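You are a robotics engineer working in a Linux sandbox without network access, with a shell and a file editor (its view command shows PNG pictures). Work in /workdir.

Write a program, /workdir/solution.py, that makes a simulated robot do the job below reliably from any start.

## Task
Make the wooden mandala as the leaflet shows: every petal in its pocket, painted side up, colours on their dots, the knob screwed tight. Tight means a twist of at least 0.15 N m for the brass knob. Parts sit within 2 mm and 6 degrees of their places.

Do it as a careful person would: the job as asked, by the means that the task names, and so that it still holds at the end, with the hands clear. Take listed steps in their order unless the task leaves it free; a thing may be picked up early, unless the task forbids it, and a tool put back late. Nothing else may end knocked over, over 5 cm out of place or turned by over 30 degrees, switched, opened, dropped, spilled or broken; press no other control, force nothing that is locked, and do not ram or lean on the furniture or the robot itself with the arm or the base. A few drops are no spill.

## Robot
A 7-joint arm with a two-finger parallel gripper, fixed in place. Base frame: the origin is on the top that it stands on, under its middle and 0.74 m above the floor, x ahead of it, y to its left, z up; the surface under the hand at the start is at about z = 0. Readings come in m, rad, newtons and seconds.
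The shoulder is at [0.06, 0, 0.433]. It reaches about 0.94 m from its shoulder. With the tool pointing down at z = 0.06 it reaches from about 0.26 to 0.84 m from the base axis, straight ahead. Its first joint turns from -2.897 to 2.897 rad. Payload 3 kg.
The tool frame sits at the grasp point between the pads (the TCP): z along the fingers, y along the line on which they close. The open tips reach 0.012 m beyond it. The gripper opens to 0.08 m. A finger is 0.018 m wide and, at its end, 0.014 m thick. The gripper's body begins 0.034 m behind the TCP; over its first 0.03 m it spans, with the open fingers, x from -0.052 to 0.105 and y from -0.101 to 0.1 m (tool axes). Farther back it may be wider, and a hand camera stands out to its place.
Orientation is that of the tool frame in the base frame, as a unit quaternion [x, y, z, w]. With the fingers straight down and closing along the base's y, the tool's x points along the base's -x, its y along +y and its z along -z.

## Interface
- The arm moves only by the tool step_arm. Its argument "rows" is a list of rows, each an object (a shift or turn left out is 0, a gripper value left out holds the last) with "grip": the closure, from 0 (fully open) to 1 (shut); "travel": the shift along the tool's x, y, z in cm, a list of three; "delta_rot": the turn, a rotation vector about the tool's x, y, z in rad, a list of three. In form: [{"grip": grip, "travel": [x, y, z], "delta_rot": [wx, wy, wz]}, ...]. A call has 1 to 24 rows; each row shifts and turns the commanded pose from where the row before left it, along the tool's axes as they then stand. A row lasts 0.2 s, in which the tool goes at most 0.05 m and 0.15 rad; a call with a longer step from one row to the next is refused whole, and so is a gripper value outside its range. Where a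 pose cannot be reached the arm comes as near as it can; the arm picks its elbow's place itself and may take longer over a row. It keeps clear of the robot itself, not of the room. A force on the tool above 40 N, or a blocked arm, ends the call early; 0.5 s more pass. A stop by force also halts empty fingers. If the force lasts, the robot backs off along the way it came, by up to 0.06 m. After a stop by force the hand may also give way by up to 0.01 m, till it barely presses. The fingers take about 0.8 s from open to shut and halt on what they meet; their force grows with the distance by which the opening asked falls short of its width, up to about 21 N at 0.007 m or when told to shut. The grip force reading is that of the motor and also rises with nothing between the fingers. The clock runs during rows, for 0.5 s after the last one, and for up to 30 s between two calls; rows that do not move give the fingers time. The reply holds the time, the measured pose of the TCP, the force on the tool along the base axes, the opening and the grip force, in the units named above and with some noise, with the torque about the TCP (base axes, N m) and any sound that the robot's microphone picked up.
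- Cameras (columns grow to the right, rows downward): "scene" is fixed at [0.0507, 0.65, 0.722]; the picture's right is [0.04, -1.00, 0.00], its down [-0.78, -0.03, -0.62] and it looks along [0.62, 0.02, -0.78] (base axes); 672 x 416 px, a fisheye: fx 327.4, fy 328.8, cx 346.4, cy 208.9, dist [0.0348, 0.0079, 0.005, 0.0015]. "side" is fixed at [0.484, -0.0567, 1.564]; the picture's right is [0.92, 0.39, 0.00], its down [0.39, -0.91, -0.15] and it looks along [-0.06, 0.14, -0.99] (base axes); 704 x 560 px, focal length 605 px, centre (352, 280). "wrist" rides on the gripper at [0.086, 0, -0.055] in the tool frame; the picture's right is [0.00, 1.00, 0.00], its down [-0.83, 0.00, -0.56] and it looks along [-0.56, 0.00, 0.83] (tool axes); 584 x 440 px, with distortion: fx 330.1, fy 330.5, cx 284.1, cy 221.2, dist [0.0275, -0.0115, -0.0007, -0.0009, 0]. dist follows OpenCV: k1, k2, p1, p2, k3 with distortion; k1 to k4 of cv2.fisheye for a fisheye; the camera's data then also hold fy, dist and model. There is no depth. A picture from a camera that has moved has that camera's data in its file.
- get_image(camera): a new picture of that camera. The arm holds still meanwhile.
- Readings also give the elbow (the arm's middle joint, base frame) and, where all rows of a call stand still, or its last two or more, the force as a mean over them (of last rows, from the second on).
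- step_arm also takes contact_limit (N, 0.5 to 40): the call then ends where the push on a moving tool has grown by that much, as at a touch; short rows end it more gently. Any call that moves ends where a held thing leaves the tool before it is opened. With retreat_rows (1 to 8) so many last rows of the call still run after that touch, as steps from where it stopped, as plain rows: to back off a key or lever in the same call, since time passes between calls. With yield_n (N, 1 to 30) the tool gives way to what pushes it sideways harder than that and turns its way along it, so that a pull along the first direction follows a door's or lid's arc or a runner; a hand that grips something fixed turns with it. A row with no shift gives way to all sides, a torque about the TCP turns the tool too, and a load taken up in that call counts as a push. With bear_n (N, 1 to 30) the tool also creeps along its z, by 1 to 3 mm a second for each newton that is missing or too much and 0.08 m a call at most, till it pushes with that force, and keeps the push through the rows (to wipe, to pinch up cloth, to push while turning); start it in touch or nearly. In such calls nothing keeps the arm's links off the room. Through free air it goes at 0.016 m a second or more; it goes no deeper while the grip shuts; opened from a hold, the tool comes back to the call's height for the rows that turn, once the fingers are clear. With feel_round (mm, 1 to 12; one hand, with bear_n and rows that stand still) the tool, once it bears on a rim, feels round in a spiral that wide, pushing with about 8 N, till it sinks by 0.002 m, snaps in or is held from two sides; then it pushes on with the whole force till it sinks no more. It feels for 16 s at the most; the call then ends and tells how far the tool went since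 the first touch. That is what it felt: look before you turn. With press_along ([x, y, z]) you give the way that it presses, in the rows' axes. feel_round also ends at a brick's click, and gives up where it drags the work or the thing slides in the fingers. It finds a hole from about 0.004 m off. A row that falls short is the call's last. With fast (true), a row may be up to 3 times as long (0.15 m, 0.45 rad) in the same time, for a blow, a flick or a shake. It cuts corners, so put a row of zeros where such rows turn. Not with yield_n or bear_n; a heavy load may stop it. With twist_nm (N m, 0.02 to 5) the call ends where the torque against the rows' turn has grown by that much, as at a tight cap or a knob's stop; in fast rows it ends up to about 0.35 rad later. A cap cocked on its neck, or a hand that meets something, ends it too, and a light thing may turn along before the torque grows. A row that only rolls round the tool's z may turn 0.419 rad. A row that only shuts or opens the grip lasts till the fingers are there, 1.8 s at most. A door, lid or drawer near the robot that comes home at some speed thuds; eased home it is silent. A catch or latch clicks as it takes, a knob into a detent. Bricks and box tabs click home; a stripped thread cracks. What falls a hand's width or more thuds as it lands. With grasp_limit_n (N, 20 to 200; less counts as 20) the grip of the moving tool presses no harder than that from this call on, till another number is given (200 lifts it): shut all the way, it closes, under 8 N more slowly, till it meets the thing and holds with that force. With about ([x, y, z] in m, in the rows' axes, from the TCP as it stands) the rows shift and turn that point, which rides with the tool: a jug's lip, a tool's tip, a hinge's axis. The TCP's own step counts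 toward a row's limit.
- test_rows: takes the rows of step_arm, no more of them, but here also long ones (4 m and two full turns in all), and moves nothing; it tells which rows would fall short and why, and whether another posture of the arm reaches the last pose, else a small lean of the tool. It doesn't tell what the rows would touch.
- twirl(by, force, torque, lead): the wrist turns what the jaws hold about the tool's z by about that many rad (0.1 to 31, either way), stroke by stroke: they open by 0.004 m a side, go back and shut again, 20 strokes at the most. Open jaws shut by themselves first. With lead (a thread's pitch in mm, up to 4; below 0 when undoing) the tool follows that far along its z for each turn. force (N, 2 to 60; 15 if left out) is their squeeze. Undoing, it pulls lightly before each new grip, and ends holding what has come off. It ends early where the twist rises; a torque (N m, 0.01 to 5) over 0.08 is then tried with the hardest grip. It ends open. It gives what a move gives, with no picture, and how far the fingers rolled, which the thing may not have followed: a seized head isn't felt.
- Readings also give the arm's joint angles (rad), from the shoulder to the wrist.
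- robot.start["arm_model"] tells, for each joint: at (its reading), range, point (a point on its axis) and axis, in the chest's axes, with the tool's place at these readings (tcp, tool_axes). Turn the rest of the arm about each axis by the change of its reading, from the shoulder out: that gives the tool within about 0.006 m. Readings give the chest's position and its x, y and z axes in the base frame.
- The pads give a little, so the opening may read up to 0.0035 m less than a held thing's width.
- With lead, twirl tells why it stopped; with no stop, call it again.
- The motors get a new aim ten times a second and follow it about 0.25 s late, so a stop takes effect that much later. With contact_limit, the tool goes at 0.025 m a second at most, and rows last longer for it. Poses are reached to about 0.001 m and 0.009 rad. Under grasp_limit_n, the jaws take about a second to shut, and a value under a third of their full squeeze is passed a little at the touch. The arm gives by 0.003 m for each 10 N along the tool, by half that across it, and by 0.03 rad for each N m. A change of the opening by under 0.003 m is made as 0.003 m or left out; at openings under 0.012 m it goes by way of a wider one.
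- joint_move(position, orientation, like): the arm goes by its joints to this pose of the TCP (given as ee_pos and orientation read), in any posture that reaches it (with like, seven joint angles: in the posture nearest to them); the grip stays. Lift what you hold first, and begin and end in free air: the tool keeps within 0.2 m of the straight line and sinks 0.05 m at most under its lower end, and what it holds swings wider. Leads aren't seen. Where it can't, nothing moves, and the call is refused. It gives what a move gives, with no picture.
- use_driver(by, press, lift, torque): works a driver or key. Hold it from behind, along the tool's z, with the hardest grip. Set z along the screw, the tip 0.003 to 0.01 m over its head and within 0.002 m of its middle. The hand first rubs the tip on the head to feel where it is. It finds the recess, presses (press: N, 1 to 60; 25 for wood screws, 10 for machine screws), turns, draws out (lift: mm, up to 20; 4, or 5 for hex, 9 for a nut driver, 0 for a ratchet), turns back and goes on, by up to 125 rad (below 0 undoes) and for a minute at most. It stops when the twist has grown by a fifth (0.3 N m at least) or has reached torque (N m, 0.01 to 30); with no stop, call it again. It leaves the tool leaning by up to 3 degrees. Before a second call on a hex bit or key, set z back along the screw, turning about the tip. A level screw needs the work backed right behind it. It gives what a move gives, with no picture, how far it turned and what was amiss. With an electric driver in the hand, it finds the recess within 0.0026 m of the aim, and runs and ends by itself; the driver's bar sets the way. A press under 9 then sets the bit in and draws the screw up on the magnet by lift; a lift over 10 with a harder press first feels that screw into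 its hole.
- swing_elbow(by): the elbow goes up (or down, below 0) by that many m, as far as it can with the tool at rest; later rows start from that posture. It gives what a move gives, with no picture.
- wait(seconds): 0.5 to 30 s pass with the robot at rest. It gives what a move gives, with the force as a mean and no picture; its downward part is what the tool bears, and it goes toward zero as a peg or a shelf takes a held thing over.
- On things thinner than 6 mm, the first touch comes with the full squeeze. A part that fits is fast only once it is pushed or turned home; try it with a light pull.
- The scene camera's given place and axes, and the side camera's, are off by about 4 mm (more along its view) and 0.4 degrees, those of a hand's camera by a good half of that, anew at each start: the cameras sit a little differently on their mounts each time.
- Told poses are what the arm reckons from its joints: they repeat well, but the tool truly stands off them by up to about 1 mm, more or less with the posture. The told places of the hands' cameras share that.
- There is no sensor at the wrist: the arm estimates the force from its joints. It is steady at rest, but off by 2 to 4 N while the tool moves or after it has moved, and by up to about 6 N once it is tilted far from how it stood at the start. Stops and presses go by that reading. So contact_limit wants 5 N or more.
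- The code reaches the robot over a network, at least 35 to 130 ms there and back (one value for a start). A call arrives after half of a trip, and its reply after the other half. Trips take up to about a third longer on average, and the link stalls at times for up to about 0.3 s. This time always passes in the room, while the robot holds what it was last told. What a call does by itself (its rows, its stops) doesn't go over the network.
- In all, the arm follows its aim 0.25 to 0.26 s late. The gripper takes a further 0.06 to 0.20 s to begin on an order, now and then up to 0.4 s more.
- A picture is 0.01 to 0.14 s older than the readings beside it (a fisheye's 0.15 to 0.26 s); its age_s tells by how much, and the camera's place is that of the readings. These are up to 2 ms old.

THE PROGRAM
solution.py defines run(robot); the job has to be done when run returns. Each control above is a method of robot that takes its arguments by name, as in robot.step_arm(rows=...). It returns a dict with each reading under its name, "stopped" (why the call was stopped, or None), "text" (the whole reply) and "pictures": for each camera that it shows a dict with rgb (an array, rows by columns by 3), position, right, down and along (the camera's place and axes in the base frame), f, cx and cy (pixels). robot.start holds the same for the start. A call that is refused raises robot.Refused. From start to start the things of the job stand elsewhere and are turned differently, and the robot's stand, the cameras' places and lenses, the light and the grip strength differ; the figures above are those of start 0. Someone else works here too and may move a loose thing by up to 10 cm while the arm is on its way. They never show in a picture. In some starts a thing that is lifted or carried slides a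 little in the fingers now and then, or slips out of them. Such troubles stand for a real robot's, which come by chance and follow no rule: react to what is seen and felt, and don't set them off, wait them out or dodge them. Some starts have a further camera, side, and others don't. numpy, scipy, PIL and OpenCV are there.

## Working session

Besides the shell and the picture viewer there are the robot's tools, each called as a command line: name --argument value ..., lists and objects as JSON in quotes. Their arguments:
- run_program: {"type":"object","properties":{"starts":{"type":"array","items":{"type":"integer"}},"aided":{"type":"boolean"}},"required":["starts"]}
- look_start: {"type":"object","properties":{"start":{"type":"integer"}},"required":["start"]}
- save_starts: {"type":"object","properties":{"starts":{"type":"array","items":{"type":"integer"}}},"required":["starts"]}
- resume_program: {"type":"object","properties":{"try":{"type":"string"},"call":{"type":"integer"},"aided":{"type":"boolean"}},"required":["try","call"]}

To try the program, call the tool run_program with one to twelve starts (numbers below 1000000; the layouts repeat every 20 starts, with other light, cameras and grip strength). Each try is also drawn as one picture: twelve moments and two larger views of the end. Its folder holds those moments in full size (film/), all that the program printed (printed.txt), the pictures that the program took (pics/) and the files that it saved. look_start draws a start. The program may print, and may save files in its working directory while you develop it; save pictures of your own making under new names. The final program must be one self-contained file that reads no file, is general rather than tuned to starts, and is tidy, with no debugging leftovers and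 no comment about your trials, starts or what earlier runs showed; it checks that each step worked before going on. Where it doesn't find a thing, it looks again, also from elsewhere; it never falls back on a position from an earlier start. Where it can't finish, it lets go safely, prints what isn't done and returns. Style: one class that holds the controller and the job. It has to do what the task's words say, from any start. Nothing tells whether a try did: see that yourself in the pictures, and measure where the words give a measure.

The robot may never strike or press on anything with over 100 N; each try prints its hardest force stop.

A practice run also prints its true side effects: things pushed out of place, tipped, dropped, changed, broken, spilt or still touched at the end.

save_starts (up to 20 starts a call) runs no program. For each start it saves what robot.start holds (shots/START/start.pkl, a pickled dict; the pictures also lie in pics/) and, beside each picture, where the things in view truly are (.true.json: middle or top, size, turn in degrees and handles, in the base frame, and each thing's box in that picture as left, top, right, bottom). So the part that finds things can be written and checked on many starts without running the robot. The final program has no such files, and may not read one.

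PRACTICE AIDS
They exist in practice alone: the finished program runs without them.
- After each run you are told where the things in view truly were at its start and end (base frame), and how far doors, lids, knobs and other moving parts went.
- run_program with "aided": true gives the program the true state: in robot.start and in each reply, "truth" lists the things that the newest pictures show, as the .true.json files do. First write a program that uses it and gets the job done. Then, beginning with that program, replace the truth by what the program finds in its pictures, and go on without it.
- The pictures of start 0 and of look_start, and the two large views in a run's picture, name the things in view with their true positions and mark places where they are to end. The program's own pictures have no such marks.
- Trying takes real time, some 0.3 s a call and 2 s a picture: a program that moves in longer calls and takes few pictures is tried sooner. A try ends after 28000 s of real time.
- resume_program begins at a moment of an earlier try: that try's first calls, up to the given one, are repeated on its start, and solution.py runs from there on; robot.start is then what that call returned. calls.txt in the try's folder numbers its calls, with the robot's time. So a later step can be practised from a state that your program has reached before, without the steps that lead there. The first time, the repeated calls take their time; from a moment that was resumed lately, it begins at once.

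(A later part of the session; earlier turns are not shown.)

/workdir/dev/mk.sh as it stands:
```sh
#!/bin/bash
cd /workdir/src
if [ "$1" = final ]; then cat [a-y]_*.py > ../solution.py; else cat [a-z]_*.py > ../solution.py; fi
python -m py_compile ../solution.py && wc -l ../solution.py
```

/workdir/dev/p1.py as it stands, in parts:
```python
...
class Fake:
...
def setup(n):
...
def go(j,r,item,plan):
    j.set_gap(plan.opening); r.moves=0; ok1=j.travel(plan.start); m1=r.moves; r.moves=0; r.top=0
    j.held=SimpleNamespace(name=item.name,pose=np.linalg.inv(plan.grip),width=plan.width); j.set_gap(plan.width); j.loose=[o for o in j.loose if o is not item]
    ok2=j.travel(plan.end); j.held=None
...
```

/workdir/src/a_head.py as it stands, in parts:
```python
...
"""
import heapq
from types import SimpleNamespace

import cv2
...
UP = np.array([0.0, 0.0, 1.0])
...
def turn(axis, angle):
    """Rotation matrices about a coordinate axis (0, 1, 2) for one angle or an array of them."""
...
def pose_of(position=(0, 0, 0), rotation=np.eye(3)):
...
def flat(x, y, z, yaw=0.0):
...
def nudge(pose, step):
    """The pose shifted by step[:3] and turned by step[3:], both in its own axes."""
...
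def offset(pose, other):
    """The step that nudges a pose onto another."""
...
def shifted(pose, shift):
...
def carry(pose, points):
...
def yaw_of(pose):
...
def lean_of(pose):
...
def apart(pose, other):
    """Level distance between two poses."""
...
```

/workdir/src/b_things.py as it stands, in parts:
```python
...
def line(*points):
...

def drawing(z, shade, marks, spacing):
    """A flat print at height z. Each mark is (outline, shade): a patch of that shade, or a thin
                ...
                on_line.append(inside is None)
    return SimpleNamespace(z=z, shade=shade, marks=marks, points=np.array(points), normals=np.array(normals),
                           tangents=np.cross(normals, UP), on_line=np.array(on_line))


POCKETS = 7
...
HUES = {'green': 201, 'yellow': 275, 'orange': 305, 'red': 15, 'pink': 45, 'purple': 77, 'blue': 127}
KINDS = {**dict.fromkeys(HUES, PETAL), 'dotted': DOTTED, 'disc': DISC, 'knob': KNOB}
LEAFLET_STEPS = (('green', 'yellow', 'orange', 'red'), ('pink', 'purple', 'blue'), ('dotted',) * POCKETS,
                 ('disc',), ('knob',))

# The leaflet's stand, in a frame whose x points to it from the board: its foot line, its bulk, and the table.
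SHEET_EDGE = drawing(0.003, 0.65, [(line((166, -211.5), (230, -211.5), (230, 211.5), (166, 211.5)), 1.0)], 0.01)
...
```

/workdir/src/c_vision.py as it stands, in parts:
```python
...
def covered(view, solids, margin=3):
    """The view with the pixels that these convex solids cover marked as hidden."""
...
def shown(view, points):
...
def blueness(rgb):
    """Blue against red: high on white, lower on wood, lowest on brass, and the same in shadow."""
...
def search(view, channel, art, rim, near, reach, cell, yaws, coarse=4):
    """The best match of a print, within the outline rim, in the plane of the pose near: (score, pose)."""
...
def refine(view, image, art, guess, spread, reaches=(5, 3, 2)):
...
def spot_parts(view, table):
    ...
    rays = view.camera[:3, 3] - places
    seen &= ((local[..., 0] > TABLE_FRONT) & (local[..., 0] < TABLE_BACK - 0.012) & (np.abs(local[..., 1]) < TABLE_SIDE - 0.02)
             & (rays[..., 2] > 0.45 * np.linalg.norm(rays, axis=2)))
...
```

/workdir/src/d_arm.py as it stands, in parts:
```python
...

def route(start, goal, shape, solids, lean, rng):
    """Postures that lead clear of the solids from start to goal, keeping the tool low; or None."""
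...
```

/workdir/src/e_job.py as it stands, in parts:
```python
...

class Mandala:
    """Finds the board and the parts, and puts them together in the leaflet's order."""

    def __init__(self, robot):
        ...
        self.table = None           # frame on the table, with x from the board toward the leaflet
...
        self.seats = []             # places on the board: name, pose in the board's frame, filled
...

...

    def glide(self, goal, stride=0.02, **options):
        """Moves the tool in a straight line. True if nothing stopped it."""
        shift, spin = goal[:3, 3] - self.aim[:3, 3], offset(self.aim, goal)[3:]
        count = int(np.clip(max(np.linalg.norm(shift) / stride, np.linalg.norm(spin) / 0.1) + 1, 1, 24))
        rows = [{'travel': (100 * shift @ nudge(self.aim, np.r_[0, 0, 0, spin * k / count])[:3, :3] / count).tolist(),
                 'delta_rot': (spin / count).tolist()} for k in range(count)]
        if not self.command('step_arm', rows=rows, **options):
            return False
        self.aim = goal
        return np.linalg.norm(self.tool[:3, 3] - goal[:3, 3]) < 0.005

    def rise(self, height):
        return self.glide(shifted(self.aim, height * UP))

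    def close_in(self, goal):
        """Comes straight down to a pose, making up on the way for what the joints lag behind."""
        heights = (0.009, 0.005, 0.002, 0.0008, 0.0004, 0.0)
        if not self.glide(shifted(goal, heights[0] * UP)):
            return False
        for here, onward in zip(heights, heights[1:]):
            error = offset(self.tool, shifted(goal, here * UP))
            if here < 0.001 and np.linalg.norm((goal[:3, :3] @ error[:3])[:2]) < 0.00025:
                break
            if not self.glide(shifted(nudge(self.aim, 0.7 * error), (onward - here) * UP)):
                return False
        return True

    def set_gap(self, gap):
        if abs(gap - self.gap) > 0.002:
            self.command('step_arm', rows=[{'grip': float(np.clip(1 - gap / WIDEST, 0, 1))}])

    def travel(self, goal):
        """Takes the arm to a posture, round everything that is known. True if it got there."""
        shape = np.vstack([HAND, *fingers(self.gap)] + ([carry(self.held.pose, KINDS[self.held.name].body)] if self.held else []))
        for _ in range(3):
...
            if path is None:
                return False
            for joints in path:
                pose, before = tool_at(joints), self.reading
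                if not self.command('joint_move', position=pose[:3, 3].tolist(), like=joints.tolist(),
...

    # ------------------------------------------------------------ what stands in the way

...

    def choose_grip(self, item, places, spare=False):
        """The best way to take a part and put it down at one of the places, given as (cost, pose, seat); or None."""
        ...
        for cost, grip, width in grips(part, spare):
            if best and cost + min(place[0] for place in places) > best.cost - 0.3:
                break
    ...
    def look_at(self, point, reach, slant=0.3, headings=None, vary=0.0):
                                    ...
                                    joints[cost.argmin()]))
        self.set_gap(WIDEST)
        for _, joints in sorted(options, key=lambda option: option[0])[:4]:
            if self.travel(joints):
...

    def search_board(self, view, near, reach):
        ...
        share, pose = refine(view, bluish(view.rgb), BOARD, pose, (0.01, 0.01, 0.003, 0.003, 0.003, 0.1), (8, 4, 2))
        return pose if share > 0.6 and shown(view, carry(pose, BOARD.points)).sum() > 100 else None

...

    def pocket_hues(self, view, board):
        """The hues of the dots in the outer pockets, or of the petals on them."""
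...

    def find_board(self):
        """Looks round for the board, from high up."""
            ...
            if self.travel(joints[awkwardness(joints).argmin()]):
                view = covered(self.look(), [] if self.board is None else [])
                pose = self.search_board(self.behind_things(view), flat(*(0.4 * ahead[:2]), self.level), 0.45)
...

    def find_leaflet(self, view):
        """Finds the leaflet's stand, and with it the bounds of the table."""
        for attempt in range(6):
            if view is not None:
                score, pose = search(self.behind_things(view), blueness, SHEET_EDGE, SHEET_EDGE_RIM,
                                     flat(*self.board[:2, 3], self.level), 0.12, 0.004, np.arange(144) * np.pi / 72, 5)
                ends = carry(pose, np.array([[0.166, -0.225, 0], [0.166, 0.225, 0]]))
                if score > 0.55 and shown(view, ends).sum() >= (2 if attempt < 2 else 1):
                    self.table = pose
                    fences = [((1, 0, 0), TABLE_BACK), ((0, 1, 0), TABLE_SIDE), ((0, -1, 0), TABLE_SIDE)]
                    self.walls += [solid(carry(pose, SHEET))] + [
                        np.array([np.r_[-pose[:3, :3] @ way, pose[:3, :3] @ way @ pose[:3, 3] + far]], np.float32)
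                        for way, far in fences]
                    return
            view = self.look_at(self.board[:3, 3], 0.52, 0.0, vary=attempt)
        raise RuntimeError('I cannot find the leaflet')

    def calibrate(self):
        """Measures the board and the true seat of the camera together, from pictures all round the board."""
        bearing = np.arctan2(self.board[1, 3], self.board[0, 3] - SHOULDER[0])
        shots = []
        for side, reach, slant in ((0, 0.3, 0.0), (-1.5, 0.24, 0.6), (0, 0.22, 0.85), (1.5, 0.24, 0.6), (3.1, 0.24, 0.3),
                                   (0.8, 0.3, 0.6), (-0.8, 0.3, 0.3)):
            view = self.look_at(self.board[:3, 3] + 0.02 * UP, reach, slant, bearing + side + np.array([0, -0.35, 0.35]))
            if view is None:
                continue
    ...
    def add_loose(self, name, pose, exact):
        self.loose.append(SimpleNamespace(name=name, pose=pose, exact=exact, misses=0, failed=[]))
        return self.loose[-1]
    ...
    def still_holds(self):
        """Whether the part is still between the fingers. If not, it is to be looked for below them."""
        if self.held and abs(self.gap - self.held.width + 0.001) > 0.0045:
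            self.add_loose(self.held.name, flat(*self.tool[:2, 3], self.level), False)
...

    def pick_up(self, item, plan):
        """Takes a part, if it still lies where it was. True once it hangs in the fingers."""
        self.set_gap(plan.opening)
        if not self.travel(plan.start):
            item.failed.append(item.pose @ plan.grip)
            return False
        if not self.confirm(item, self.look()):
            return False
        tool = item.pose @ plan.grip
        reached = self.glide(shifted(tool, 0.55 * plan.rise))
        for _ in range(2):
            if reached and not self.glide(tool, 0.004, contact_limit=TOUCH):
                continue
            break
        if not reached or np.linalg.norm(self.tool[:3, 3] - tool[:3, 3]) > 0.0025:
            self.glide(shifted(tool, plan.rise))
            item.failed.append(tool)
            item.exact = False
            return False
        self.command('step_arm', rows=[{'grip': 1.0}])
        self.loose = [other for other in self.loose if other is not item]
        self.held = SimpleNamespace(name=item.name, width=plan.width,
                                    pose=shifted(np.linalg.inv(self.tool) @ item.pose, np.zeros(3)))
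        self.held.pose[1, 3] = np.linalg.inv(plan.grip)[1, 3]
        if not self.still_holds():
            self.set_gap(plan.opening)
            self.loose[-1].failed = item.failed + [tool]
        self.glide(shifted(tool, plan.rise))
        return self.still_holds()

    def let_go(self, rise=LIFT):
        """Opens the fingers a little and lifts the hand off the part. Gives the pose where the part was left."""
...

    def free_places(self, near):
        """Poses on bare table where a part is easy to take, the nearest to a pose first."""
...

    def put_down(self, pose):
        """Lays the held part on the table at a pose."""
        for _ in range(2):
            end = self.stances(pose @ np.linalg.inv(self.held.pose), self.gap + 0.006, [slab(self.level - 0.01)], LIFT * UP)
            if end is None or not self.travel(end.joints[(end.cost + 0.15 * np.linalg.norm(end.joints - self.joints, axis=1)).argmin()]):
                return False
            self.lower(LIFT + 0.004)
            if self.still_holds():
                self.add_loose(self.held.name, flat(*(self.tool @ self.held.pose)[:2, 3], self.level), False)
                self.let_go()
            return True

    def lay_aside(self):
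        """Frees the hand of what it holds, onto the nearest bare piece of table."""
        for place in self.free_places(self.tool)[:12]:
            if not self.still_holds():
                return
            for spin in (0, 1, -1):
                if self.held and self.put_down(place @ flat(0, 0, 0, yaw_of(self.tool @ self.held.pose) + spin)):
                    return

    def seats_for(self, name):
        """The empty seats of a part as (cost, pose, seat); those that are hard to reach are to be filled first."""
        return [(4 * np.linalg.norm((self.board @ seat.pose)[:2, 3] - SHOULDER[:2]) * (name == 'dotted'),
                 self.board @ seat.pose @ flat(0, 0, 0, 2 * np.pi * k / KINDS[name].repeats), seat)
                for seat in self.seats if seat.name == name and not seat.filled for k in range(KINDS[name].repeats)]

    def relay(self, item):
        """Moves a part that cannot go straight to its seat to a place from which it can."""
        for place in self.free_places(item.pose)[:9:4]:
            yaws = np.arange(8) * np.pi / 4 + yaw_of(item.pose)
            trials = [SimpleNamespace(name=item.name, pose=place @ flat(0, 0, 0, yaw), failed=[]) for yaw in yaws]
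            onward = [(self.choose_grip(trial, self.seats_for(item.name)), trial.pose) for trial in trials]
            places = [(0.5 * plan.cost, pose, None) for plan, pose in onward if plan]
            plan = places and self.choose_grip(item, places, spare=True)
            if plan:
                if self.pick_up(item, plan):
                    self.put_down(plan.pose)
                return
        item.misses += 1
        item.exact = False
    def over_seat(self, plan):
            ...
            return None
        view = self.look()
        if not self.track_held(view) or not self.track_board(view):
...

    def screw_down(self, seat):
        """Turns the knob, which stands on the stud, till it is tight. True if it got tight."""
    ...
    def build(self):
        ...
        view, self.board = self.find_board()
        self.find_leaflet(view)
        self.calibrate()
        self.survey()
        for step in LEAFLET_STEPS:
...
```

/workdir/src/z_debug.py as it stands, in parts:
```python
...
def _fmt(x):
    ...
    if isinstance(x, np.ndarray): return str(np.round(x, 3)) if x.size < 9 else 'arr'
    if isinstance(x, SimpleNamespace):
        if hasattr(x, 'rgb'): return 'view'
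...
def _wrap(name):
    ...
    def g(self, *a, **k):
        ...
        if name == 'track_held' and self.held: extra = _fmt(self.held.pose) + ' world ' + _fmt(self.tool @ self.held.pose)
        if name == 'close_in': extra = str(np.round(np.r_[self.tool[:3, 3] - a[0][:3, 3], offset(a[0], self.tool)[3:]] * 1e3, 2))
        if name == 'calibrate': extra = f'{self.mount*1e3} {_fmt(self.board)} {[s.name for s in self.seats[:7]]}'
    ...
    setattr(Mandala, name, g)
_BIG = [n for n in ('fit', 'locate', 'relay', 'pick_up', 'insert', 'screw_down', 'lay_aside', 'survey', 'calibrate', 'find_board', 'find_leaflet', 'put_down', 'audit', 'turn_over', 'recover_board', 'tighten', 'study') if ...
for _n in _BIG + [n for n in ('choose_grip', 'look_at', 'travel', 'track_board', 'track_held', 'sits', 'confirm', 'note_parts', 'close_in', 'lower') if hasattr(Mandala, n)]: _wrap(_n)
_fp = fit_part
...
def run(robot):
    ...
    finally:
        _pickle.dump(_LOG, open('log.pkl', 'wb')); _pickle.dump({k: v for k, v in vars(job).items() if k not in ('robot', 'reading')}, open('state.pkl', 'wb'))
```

View /workdir/v/a.png

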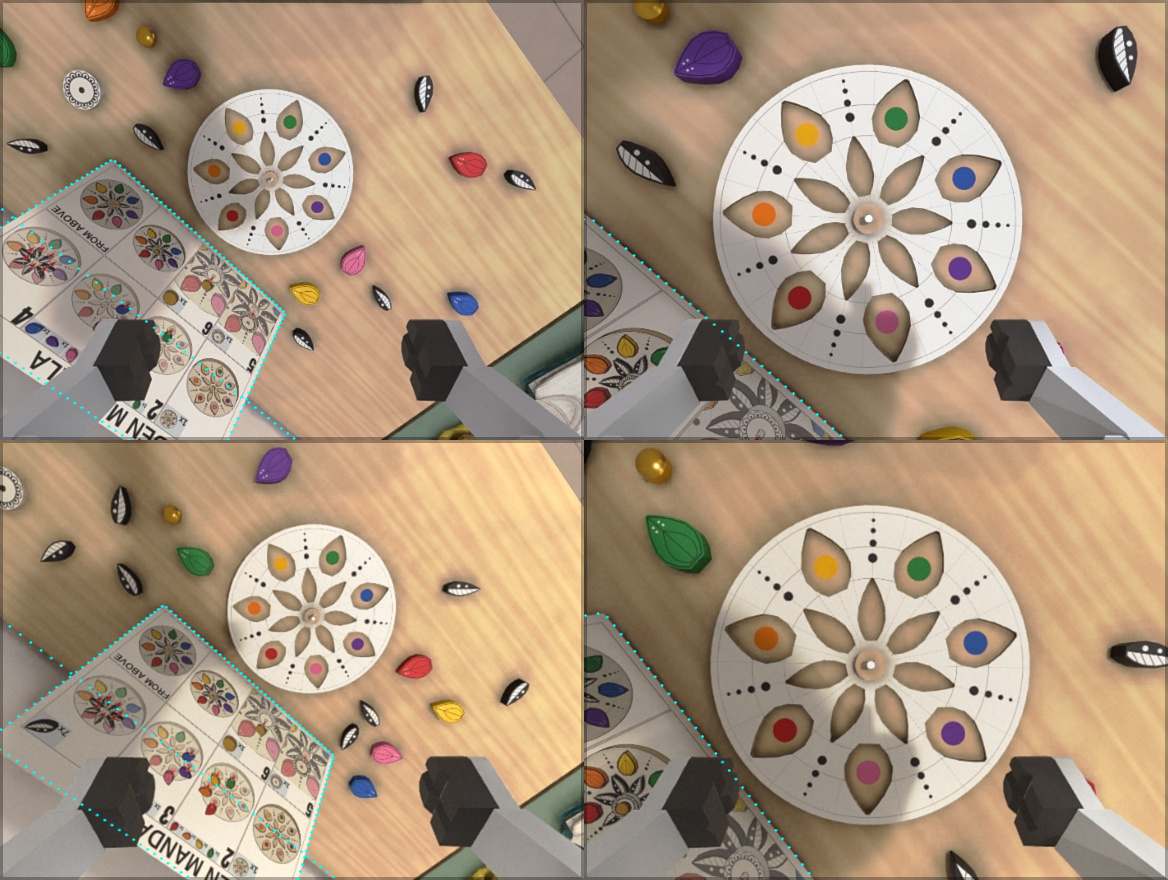

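```bash
cd /workdir; python - <<'E'
p='src/b_things.py'; s=open(p).read()
a=s.index("# The leaflet's stand")
s=s[:a]+'''# The leaflet's stand and the table, in a frame whose x points from the board to the leaflet.
SHEET_FOOT = drawing(0.003, 0.65, [(line((166, -211.5), (230, -211.5), (230, 211.5), (166, 211.5)), 1.0)], 0.01)
SHEET_FOOT_RIM = line((146, -240), (186, -240), (186, 240), (146, 240))
SHEET_EDGES = drawing(0.0, 0.65, [(line((0, -211.5), (299, -211.5), (299, 211.5), (0, 211.5)), 1.0)], 0.01,
                      pose_of((0.166, 0, 0.003), turn(1, -np.pi / 3)))
SHEET = np.array([(x, y, z) for y in (-0.214, 0.214) for x, z in ((0.162, 0), (0.316, 0.268), (0.365, 0.268), (0.365, 0))])
TABLE_BACK, TABLE_FRONT, TABLE_SIDE = 0.385, -0.4, 0.59
'''
s=s.replace("def drawing(z, shade, marks, spacing):","def drawing(z, shade, marks, spacing, frame=np.eye(4)):")
s=s.replace('''    return SimpleNamespace(z=z, shade=shade, marks=marks, points=np.array(points), normals=np.array(normals),
                           tangents=np.cross(normals, UP), on_line=np.array(on_line))''','''    normals = np.array(normals) @ frame[:3, :3].T
    return SimpleNamespace(z=z, shade=shade, marks=marks, points=carry(frame, np.array(points)), normals=normals,
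                           tangents=np.cross(normals, frame[:3, 2]), on_line=np.array(on_line))''')
open(p,'w').write(s)
p='src/c_vision.py'; s=open(p).read()
s=s.replace("TABLE_BACK - 0.012","TABLE_BACK - 0.025")
open(p,'w').write(s)

p='src/e_job.py'; s=open(p).read()
a=s.index('    def glide'); b=s.index('    # ------------------------------------------------------------ what stands')
s=s[:a]+'''    def glide(self, goal, stride=0.02, **options):
        """Moves the tool in a straight line. True if it got there."""
        shift, spin = goal[:3, 3] - self.aim[:3, 3], offset(self.aim, goal)[3:]
        count = int(np.clip(max(np.linalg.norm(shift) / stride, np.linalg.norm(spin) / 0.1) + 1, 1, 24))
        rows = [{'travel': (100 * shift @ nudge(self.aim, np.r_[0, 0, 0, spin * k / count])[:3, :3] / count).tolist(),
                 'delta_rot': (spin / count).tolist()} for k in range(count)]
        if not self.command('step_arm', rows=rows, **options):
            return False
        self.aim = goal
        return np.linalg.norm(self.tool[:3, 3] - goal[:3, 3]) < 0.005

    def feel_to(self, goal, stride=0.004):
        """Moves slowly, and gives up at a touch that comes twice. True if it got there."""
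        for _ in range(2):
            holding = self.still_holds()
            if self.glide(goal, stride, contact_limit=TOUCH):
                return True
            if holding and not self.still_holds():
                break
        return False

    def rise(self, height):
        return self.glide(shifted(self.aim, height * UP))

    def back_out(self, waiting, drop):
        """Returns to the pose from which the tool came in, going straight up by drop first."""
        if apart(self.aim, waiting) > 0.005:
            self.rise(drop)
        return self.glide(waiting)

    def close_in(self, goal):
        """Comes the last millimetres down to a pose, making up on the way for what the joints lag behind."""
        heights = (0.005, 0.002, 0.0008, 0.0004, 0.0)
        if not self.feel_to(shifted(goal, heights[0] * UP)):
            return False
        for here, onward in zip(heights, heights[1:]):
            error = offset(self.tool, shifted(goal, here * UP))
            if here < 0.001 and np.linalg.norm((goal[:3, :3] @ error[:3])[:2]) < 0.00025:
                break
            if not self.glide(shifted(nudge(self.aim, 0.7 * error), (onward - here) * UP)):
                return False
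        return True

    def set_gap(self, gap):
        if abs(gap - self.gap) > 0.002:
            self.command('step_arm', rows=[{'grip': float(np.clip(1 - gap / WIDEST, 0, 1))}])

    def swing_to(self, joints, splits=2):
        """Takes the joints straight to a posture; in shorter moves if the robot refuses the whole."""
        pose, before = tool_at(joints), self.reading
        if self.command('joint_move', position=pose[:3, 3].tolist(), like=joints.tolist(),
                        orientation=Rotation.from_matrix(pose[:3, :3]).as_quat().tolist()):
            self.aim = pose
            return True
        return (self.reading is before and splits > 0 and self.swing_to((self.joints + joints) / 2, splits - 1)
                and self.swing_to(joints, splits - 1))

    def travel(self, goal):
        """Takes the arm to a posture, round everything that is known. True if it got there."""
        shape = np.vstack([HAND, *fingers(self.gap)] + ([carry(self.held.pose, KINDS[self.held.name].body)] if self.held else []))
        for _ in range(3):
            path = route(self.joints, goal, shape, self.walls + self.clutter(), 0.14 if self.held else np.pi, self.rng)
            if path is None:
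                return False
            for joints in path:
                if not self.swing_to(joints):
                    if self.reading['stopped']:
                        return False
                    self.feel_to(shifted(self.aim, 0.02 * UP))
                    break
                if np.abs(self.joints - joints).max() > 0.25 and joints is not path[-1]:
                    break
            else:
                return True
        return False

    def take_stance(self, stance):
        """Goes to the handiest of the postures that stances() found."""
        cost = stance.cost + 0.15 * np.linalg.norm(stance.joints - self.joints, axis=1)
        return self.travel(stance.joints[cost.argmin()])

'''+s[b:]
s=s.replace("self.walls = [solid(corners) for corners in STAND]","self.walls = self.stand = [solid(corners) for corners in STAND]")
s=s.replace("view = covered(self.look(), [] if self.board is None else [])","view = self.look()")
a=s.index('    def find_leaflet'); b=s.index('    def calibrate')
s=s[:a]+'''    def find_leaflet(self, view):
        """Finds the leaflet's stand, and with it the bounds of the table. Gives the picture that shows it."""
        for attempt in range(6):
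            if view is not None:
                view = self.behind_things(view)
                score, pose = search(view, blueness, SHEET_FOOT, SHEET_FOOT_RIM, flat(*self.board[:2, 3], self.level),
                                     0.12, 0.004, np.arange(144) * np.pi / 72, 5)
                ends = carry(pose, np.array([[0.166, -0.225, 0], [0.166, 0.225, 0]]))
                if score > 0.55 and shown(view, ends).sum() >= (2 if attempt < 2 else 1):
                    self.measure_leaflet(view, pose)
                    return view
            view = self.look_at(self.board[:3, 3], 0.52, 0.0, vary=attempt)
        raise RuntimeError('I cannot find the leaflet')

    def measure_leaflet(self, view, guess):
        """Fits the leaflet's edges to a picture, and fences off the leaflet and the room beyond the table."""
        view.camera = nudge(view.told, self.mount)
        share, pose = refine(view, blueness(view.rgb), SHEET_EDGES, guess, (0.005, 0.005, 1e-5, 1e-5, 1e-5, 0.02), (7, 4, 2))
        self.table = pose if share > 0.4 else guess
        fences = [(self.table[:3, :3] @ way, far) for way, far in
                  (((1, 0, 0), TABLE_BACK), ((0, 1, 0), TABLE_SIDE), ((0, -1, 0), TABLE_SIDE))]
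        self.walls = self.stand + [solid(carry(self.table, SHEET))] + [
            np.array([np.r_[-way, way @ self.table[:3, 3] + far]], np.float32) for way, far in fences]

'''+s[b:]
a=s.index('    def pocket_hues'); b=s.index('    def find_board')
s=s[:b]+'''    def regain_board(self):
        """Finds the board again after it was moved, and tells by its colours how it is turned."""
        paints = [list(HUES).index(seat.name) for seat in self.seats[:POCKETS]]
        for attempt in range(5):
            view = self.look_at(self.board[:3, 3], 0.3 + 0.04 * attempt, 0.0, vary=attempt)
            pose = None if view is None else self.search_board(self.behind_things(view), self.board, 0.15)
            if pose is not None:
                gaps = hue_gaps(self.pocket_hues(view, pose))
                shift = min(range(POCKETS), key=lambda k: np.minimum(np.roll(gaps, -k, 0)[range(POCKETS), paints], 40).sum())
                self.board = pose @ flat(0, 0, 0, 2 * np.pi * shift / POCKETS)
                if self.track_board(view):
                    return view
        raise RuntimeError('I have lost sight of the board')

'''+s[b:]
s=s.replace('''        self.set_gap(WIDEST)
        for _, joints in sorted(options''','''        if not self.still_holds():
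            self.set_gap(WIDEST)
        for _, joints in sorted(options''')
s=s.replace("return pose if share > 0.6 and shown","return pose if share > 0.45 and shown")
a=s.index('    def pick_up'); b=s.index('    def free_places')
s=s[:a]+'''    def pick_up(self, item, plan):
        """Takes a part, if it still lies where it was. True once it hangs in the fingers."""
        self.set_gap(plan.opening)
        if not self.travel(plan.start):
            item.failed.append(item.pose @ plan.grip)
            return False
        if not self.confirm(item, self.look()):
            return False
        tool = item.pose @ plan.grip
        waiting = shifted(tool, plan.rise)
        self.glide(waiting)
        if self.feel_to(shifted(tool, 0.003 * UP)) and self.feel_to(tool) or np.linalg.norm(offset(self.tool, tool)[:3]) < 0.002:
            self.command('step_arm', rows=[{'grip': 1.0}])
            if -(0.6 * plan.width if plan.seat is None else 0.005) < self.gap - plan.width < 0.003:
                self.loose.remove(item)
                self.held = SimpleNamespace(name=item.name, gap=self.gap, pose=np.linalg.inv(self.tool) @ item.pose)
                self.held.pose[1, 3] = np.linalg.inv(plan.grip)[1, 3]
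            else:
                self.set_gap(plan.opening)
        if self.held is None:
            item.failed.append(tool)
            item.exact = False
        self.back_out(waiting, 0.003)
        return self.still_holds()

    def let_go(self):
        """Opens the fingers just enough to free the part."""
        self.held = None
        self.set_gap(self.gap + 0.005 + 0.035 * self.gap)

'''+s[b:]
s=s.replace("if self.held and abs(self.gap - self.held.width + 0.001) > 0.0045:","if self.held and self.gap < 0.6 * self.held.gap:")
s=s.replace('''        self.loose.append(SimpleNamespace(name=name, pose=pose, exact=exact, misses=0, failed=[]))''','''        self.loose.append(Loose(name, pose, exact))''')
s=s.replace('''class Mandala:''','''@dataclass(eq=False)
class Loose:
    """A part that is not in its seat."""
    name: str
    pose: np.ndarray
    exact: bool = False                         # measured, not just spotted
    misses: int = 0                             # looks that did not make it out
    failed: list = field(default_factory=list)  # poses of the tool that did not take it


class Mandala:''')
a=s.index('    def put_down'); b=s.index('    def screw_down')
s=s[:a]+'''    def put_down(self, pose):
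        """Lays the held part on the table at a pose. True once the hand is empty."""
        name, grip = self.held.name, np.linalg.inv(self.held.pose)
        end = self.stances(shifted(pose, 0.004 * UP), grip, KINDS[name], self.gap + 0.007, self.things_near(pose), 0.002)
        if end is None or not self.take_stance(end):
            return not self.still_holds()
        waiting = self.aim
        self.feel_to(shifted(pose @ grip, 0.004 * UP))
        self.glide(shifted(pose @ grip, -0.001 * UP), 0.001, contact_limit=TOUCH)
        if self.still_holds():
            self.add_loose(name, flat(*(self.tool @ self.held.pose)[:2, 3], self.level), False)
            self.rise(0.0005)
            self.let_go()
        self.back_out(waiting, 0.005)
        return True

    def lay_aside(self):
        """Frees the hand of what it holds, onto the nearest bare piece of table."""
        for place in self.free_places(self.tool)[:12]:
            for spin in (0, 1, -1):
                if not self.still_holds() or self.put_down(place @ flat(0, 0, 0, yaw_of(self.tool @ self.held.pose) + spin)):
                    return

    def seats_for(self, name):
        """The empty seats of a part as (cost, pose, seat); those that are hard to reach are to be filled first."""
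        return [(4 * np.linalg.norm((self.board @ seat.pose)[:2, 3] - SHOULDER[:2]) * (name == 'dotted'),
                 self.board @ seat.pose @ flat(0, 0, 0, 2 * np.pi * k / KINDS[name].repeats), seat)
                for seat in self.seats if seat.name == name and not seat.filled for k in range(KINDS[name].repeats)]

    def relay(self, item):
        """Moves a part that cannot go straight to its seat to a place from which it can."""
        seats = self.seats_for(item.name)
        for place in self.free_places(item.pose)[:13:4]:
            yaws = np.arange(8 if KINDS[item.name].repeats == 1 else 1) * np.pi / 4 + yaw_of(item.pose)
            trials = [Loose(item.name, place @ flat(0, 0, 0, yaw)) for yaw in yaws]
            onward = [(self.choose_grip(trial, seats, enough=2.5), trial.pose) for trial in trials]
            places = [(0.5 * plan.cost, pose, None) for plan, pose in onward if plan]
            plan = places and self.choose_grip(item, places, spare=True)
            if plan:
                if self.pick_up(item, plan):
                    self.put_down(plan.pose)
                return
        item.misses += 1
        item.exact = False

    def insert(self, plan):
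        """Lowers the held part into its seat. True if it is in; the knob then stands on its stud, still held."""
        seat, home, entry = plan.seat, np.linalg.inv(self.board) @ plan.pose, self.entry(plan.seat)
        if not self.travel(plan.end):
            return False
        for _ in range(6):
            if not self.still_holds():
                return False
            view = self.look()
            if not self.track_held(view):
                return False
            if not self.track_board(view):
                self.regain_board()
            if not self.still_holds():
                return False
            pose, grip = self.board @ home, np.linalg.inv(self.held.pose)
            end = self.stances(shifted(pose, 0.001 * UP), grip, KINDS[seat.name], self.gap + 0.007, self.things_near(pose),
                               entry + 0.001)
            if end is None:
                return False
            goal = pose @ grip
            waiting = shifted(goal, end.rise)
            if np.linalg.norm(offset(self.tool, waiting) * [10, 10, 10, 1, 1, 1]) > 0.15:
                if not self.take_stance(end):
                    return False
                continue
            if self.glide(waiting) and self.close_in(shifted(goal, (entry + 0.0015) * UP)):
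                self.feel_to(shifted(self.aim, (goal[2, 3] + 0.0007 - self.tool[2, 3]) * UP), 0.001)
                short = self.tool[2, 3] - goal[2, 3]
                if self.still_holds() and short < entry + (0.002 if seat.name == 'knob' else -0.0025):
                    if seat.name != 'knob':
                        self.let_go()
                        self.back_out(waiting, entry)
                    return True
            self.back_out(waiting, 0.003)
        return False

'''+s[b:]
s=s.replace("def choose_grip(self, item, places, spare=False):","def choose_grip(self, item, places, spare=False, enough=0.0):")
s=s.replace("if best and cost + min(place[0] for place in places) > best.cost - 0.3:","if best and cost + min(place[0] for place in places) > best.cost - 0.3 - enough:")
s=s.replace('''        self.find_leaflet(view)
        self.calibrate()
''','''        view = self.find_leaflet(view)
        self.calibrate()
        self.measure_leaflet(view, self.table)
''')
s=s.replace("trials = [SimpleNamespace(name=item.name","trials = [Loose(item.name")
open(p,'w').write(s)
p='src/a_head.py'; s=open(p).read()
s=s.replace("import heapq\n","import heapq\nfrom dataclasses import dataclass, field\n")
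open(p,'w').write(s)
p='src/z_debug.py'; s=open(p).read()
s=s.replace("if isinstance(x, SimpleNamespace):","if isinstance(x, (SimpleNamespace, Loose)):").replace("'recover_board'","'regain_board'").replace("'lower')","'feel_to')")
s=s.replace("if name == 'close_in': extra","if name == 'feel_to' and r: return r\n        if name == 'close_in': extra")
s=s.replace("_pickle.dump({k: v for k, v in vars(job).items() if k not in ('robot', 'reading')}","_pickle.dump({k: [vars(i) for i in v] if k == 'loose' else v for k, v in vars(job).items() if k not in ('robot', 'reading')}")
open(p,'w').write(s)
E
dev/mk.sh; cd dev; (python p1.py 5 > o1.txt 2>&1 &  python -m cProfile -s tottime p1.py 18 > o2.txt 2>&1; wait); cat o1.txt; head -24 o2.txt
```

```text
1435 ../solution.py
5 37s yel RELAY 0.72 > 0.00 | ora 0.30 | pur 0.72 h0.37 | blu 0.15 | dot 0.72 | dis 0.30
18 28s pur RELAY 0.72 > 0.15 | dot 0.30 | dot 0.00 h0.22 | dis 0.00 h0.23
         3048338 function calls (3031514 primitive calls) in 29.104 seconds

   Ordered by: internal time

   ncalls  tottime  percall  cumtime  percall filename:lineno(function)
     8498   10.971    0.001   12.568    0.001 d_arm.py:28(distance)
     4211    3.873    0.001    5.320    0.001 d_arm.py:23(solid)
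   131116    2.000    0.000    2.000    0.000 {method 'reduce' of 'numpy.ufunc' objects}
     1856    1.247    0.001    3.785    0.002 d_arm.py:83(postures)
    19242    0.880    0.000    1.218    0.000 _index_tricks_impl.py:344(__getitem__)
     1618    0.670    0.000   18.966    0.012 e_job.py:165(stances)
    38927    0.646    0.000    0.740    0.000 a_head.py:23(turn)
     2159    0.487    0.000    2.360    0.001 d_arm.py:109(link_room)
     6210    0.308    0.000    0.808    0.000 _linalg.py:2623(norm)
    91/88    0.294    0.003    0.305    0.003 {built-in method _imp.create_dynamic}
     2915    0.279    0.000    0.605    0.000 d_arm.py:68(arm_frames)
       26    0.278    0.011   20.689    0.796 e_job.py:194(choose_grip)
    14848    0.265    0.000    0.265    0.000 a_head.py:77(wrap)
    10511    0.241    0.000    0.241    0.000 a_head.py:60(carry)
     6588    0.238    0.000    0.238    0.000 e_job.py:174(<genexpr>)
     4213    0.219    0.000    0.523    0.000 _arraysetops_impl.py:348(_unique1d)
      323    0.209    0.001    5.583    0.017 d_arm.py:151(sweep_is_clear)
    29705    0.190    0.000    0.267    0.000 numeric.py:1420(normalize_axis_tuple)
```

```bash
cd /workdir/dev; cat > w7.py <<'E'
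import p1
from p1 import *
class F2(Fake):
    def joint_move(s,position,orientation,like): s.log.append(np.r_[position,like]); return Fake.joint_move(s,position,orientation,like)
def go(j,r,item,plan):
    r.__class__=F2; r.log=[]; j.set_gap(plan.opening); j.travel(plan.start); r.log=[np.r_[tool_at(plan.start)[:3,3],plan.start]]
    j.held=SimpleNamespace(name=item.name,pose=np.linalg.inv(plan.grip),gap=plan.width); j.set_gap(plan.width); j.loose=[o for o in j.loose if o is not item]
    ok=j.travel(plan.end); j.held=None
    if max(x[2] for x in r.log)>.14 or not ok: print(item.name,ok,round(np.pi-lean_of(plan.grip),2)); print(np.round(r.log,2))
for n in map(int,sys.argv[1:]):
    r,j=setup(n); print('layout',n,np.round(j.board[:2,3],2),round(np.degrees(yaw_of(j.table))))
    for step in LEAFLET_STEPS:
        for name in step:
            item=min([i for i in j.loose if i.name==name],key=lambda i:apart(i.pose,j.tool))
            plan=j.choose_grip(item,j.seats_for(name))
            if plan is None:
                res=[]; j.pick_up=lambda item,plan:res.append(plan); j.relay(item)
                go(j,r,item,res[0]); item=j.add_loose(name,res[0].pose,True); plan=j.choose_grip(item,j.seats_for(name))
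            go(j,r,item,plan); plan.seat.filled=True
E
(python w7.py 18 5 > o1.txt 2>&1 &  python w7.py 8 > o2.txt 2>&1; wait); cat o1.txt o2.txt
```

```text
layout 18 [0.41 0.04] -45
dotted True 0.0
[[ 0.31 -0.36  0.07 -0.96  0.56 -0.    2.51  0.03  0.07  0.06]
 [ 0.37 -0.3   0.22 -0.52  0.07 -0.25  2.63  0.04  0.44 -0.02]
 [ 0.45  0.07  0.09  0.18  0.47  0.    2.65 -0.01  0.02 -0.37]]
disc True 0.0
[[ 0.22 -0.42  0.07 -1.21  0.59 -0.    2.47  0.    0.08  0.74]
 [ 0.36 -0.29  0.23 -0.07  0.03 -0.69  2.68  0.04  0.44  0.77]
 [ 0.41  0.04  0.1   0.13  0.38 -0.    2.8  -0.01 -0.04  0.92]]
layout 5 [0.3  0.17] 0
purple True 0.72
[[ 0.57 -0.11  0.07 -0.21  0.69 -0.1   2.17  1.69  0.7   0.46]
 [ 0.57 -0.11  0.22 -0.75  0.3   0.45  2.37  1.27  0.55  0.85]
 [ 0.57 -0.11  0.37 -0.9  -0.08  0.55  2.39  1.06  0.82  1.21]
 [ 0.4   0.16  0.23  0.44  0.24 -0.12  2.32  0.29  1.28  0.19]
 [ 0.31  0.22  0.11  0.9   0.47 -0.03  2.45 -0.47  0.91 -0.17]
 [ 0.28  0.26  0.09  1.04  0.48  0.04  2.53 -1.03  0.8  -0.16]]
layout 8 [0.3  0.17] 0
yellow True 0.0
[[ 0.4   0.57  0.07  1.03  0.93 -0.    1.64  0.    0.58 -1.92]
 [ 0.49  0.3   0.23  0.03  0.31  0.57  2.31 -0.3   0.59 -2.85]
 [ 0.44  0.22  0.1  -0.18  0.58  0.53  2.44 -1.    0.34 -2.71]
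 [ 0.28  0.08  0.09  0.1   0.46  0.01  2.69 -2.46  0.01 -1.92]]
red True 0.15
[[ 0.51  0.44  0.07  0.79  0.87  0.01  1.73 -0.15  0.67 -0.52]
 [ 0.51  0.44  0.22  0.75  0.56  0.05  1.81 -0.15  0.9  -0.53]
 [ 0.46  0.21  0.24  0.22  0.07  0.26  2.64 -0.25  0.31 -2.49]
 [ 0.39  0.17  0.09  0.26  0.53 -0.01  2.45 -2.04 -0.03 -1.27]]
dotted True 0.15
[[ 0.54 -0.11  0.07 -0.47  0.63  0.21  2.35  0.16  0.15 -1.6 ]
 [ 0.52 -0.05  0.38 -0.29 -0.18  0.13  2.43  0.22  0.9  -1.69]
 [ 0.34  0.15  0.09  0.11  0.41  0.27  2.82 -0.01  0.03 -2.32]]
disc True 0.0
[[ 0.47 -0.23  0.07 -0.51  0.61  0.    2.41 -0.01  0.12 -1.63]
 [ 0.47 -0.06  0.23 -0.61  0.03  0.47  2.67 -0.03  0.44 -1.91]
 [ 0.3   0.17  0.1  -0.03  0.41  0.32  2.75 -1.61  0.13 -1.27]]
```

```bash
cd /workdir; python - <<'E'
p='src/d_arm.py'; s=open(p).read()
a=s.index('def route(')
s=s[:a]+'''def route(start, goal, shape, solids, laden, rng):
    """Postures that lead clear of the solids from start to goal; or None.

    A laden hand keeps its load level and as low as it can, so that it does not fall far."""
    lean = 0.14 if laden else np.pi
    if sweep_is_clear(start, goal, shape, solids, lean):
        return [goal]
    ends = [tool_at(start), tool_at(goal)]
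    stops, tested = [start, goal], {}
    rounds = [(0.05, 0.03, 50), (0.1, 0.04, 150), (0.12, 0.12, 100)] if laden else [(0.03, 0.3, 30), (0.12, 0.4, 60)]
    for scatter, headroom, count in rounds + [(0.25, 0.4, 150)]:
        for share in np.clip(rng.uniform(-0.15, 1.15, count), 0, 1):
            between = start + share * (goal - start)
            pose = tool_at(between)
            vertical = (1 - share) * ends[0][2, :3] + share * ends[1][2, :3]
            levelling = Rotation.align_vectors([UP], [pose[:3, :3] @ vertical])[0].as_matrix()
            height = (1 - share) * ends[0][2, 3] + share * ends[1][2, 3] + rng.uniform(0, headroom)
            pose = pose_of(np.r_[pose[:2, 3] + rng.normal(0, scatter, 2), height],
                           turn(2, rng.normal(0, 4 * scatter)) @ levelling @ pose[:3, :3])
            options = postures(pose, 80) if distance(carry(pose, shape), solids).min() > 0.008 else []
            options = options[link_room(options, solids) > 0.01] if len(options) else options
            if len(options):
                stops.append(options[np.linalg.norm(options - between, axis=1).argmin()])
        joints = np.array(stops)
        toll = 0.5 + 15 * laden * np.maximum(0, arm_frames(joints)[3][:, 2] - max(end[2, 3] for end in ends))
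        cost = np.linalg.norm(joints[:, None] - joints, axis=2)
        queue, before = [(0.0, 0.0, 0, 0)], {}
        while queue:
            _, spent, here, last = heapq.heappop(queue)
            if here in before:
                continue
            if (last, here) not in tested:
                tested[last, here] = here == 0 or sweep_is_clear(joints[last], joints[here], shape, solids, lean)
            if not tested[last, here]:
                continue
            before[here] = last
            if here == 1:
                path = [1]
                while before[path[0]]:
                    path.insert(0, before[path[0]])
                return list(joints[path])
            for onward in {1, *np.argsort(cost[here])[:24]} - set(before):
                total = spent + cost[here, onward] + toll[onward]
                heapq.heappush(queue, (total + cost[onward, 1], total, onward, here))
    return None
'''
open(p,'w').write(s)
p='src/e_job.py'; s=open(p).read()
s=s.replace("0.14 if self.held else np.pi","bool(self.held)")
open(p,'w').write(s)
E
cd dev; sed -i 's/width=plan.width)/gap=plan.width)/' p1.py; (python p1.py 0 2 4 6 8 10 12 14 16 18 > o1.txt 2>&1 &  python p1.py 1 3 5 7 9 11 13 15 17 19 > o2.txt 2>&1; wait); cat o1.txt o2.txt
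```

```text
0 32s blu 0.15 | dot 0.60 | dot RELAY 0.45 > 0.00 | dis 0.15
2 36s gre 0.15 | ora 0.60 | pur RELAY 0.72 > 0.00 | blu 0.45 | dot 0.72 | dot 0.30 | dot RELAY 0.60 > 0.00 | dot 0.30 | dis 0.15 | kno RELAY 0.30 > 0.00
4 24s pin 0.45 | blu 0.45 | dot 0.15
6 50s gre 0.30 | ora 0.15 | blu RELAY 0.85 > 0.72 | dot 0.15 | dot 0.45 | dot 0.45
8 45s red 0.15 | blu 0.15 | dot 0.30 | dot RELAY 0.72 > 0.00 | dot 0.15
10 17s yel 0.30 | ora 0.15 | dot RELAY 0.15 > 0.00
12 46s gre 0.30 h0.18 | yel 0.45 | pin 0.45 | blu 0.72 | dot 0.30 | dot RELAY 0.72 > 0.00
14 29s gre 0.30 | pur 0.85 | dot RELAY 0.00 > 0.00 | dot 0.30
16 30s gre 0.15 | red 0.45 | pur RELAY 0.72 > 0.00 | dot 0.72 | dot 0.15
18 25s pur RELAY 0.72 > 0.15 | dot 0.30
1 43s blu 0.15 | dot 0.85
3 33s dot 0.72
5 49s yel RELAY 0.72 > 0.00 | ora 0.30 | pur 0.72 | blu 0.15 | dot 0.72 | dis 0.30
7 48s red RELAY 0.00 > 0.00 | pur RELAY 0.72 > 0.00 | dot 0.72 | kno RELAY 0.30 > 0.00
9 40s pur 0.15 | kno RELAY 0.15 > 0.00
11 55s gre 0.15 | yel 0.45 | ora 0.15 | pur RELAY 0.72 > 0.00 | blu RELAY 0.00 > 0.00
13 39s red RELAY 0.60 > 0.00 | blu 0.15 | dot 0.15 | dot 0.30 | dis 0.45
15 35s gre 0.30 | yel 0.15 | blu RELAY 0.00 > 0.00 | dot 0.72 | dot 0.45
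17 29s pur 0.85 | dot RELAY 0.60 > 0.00 | dot 0.15 | dot 0.30 | dis 0.30
19 15s gre RELAY 0.45 > 0.00 | pur 0.85 | dot 0.72 | dot 0.30 | kno RELAY 0.15 > 0.00
```

```bash
cd /workdir; dev/mk.sh; cat > dev/ev.sh <<'E'
#!/bin/bash
# events of runs
for d in "$@"; do echo "== $d: $(cat /workdir/runs/$d/printed.txt | tail -2 | tr '\n' ' ')"; grep -n "call [0-9]* [a-z_]* \[\|REFUSED\|= False\|= None  cpu.*locate\|> relay\|> lay_aside\|> regain\|> survey \w\|Error\|> turn_over" /workdir/runs/$d/trace.txt | grep -v "feel_to.*= False\|note_parts" | sed 's/  */ /g; s/stopped in row/row/; s/the force on the tool changed by as much as was aske/TOUCH/; s/{[^}]*}//g' | cut -c1-${W:-210} | head -${N:-40}; done
E
chmod +x dev/ev.sh
```

```text
1438 ../solution.py
```

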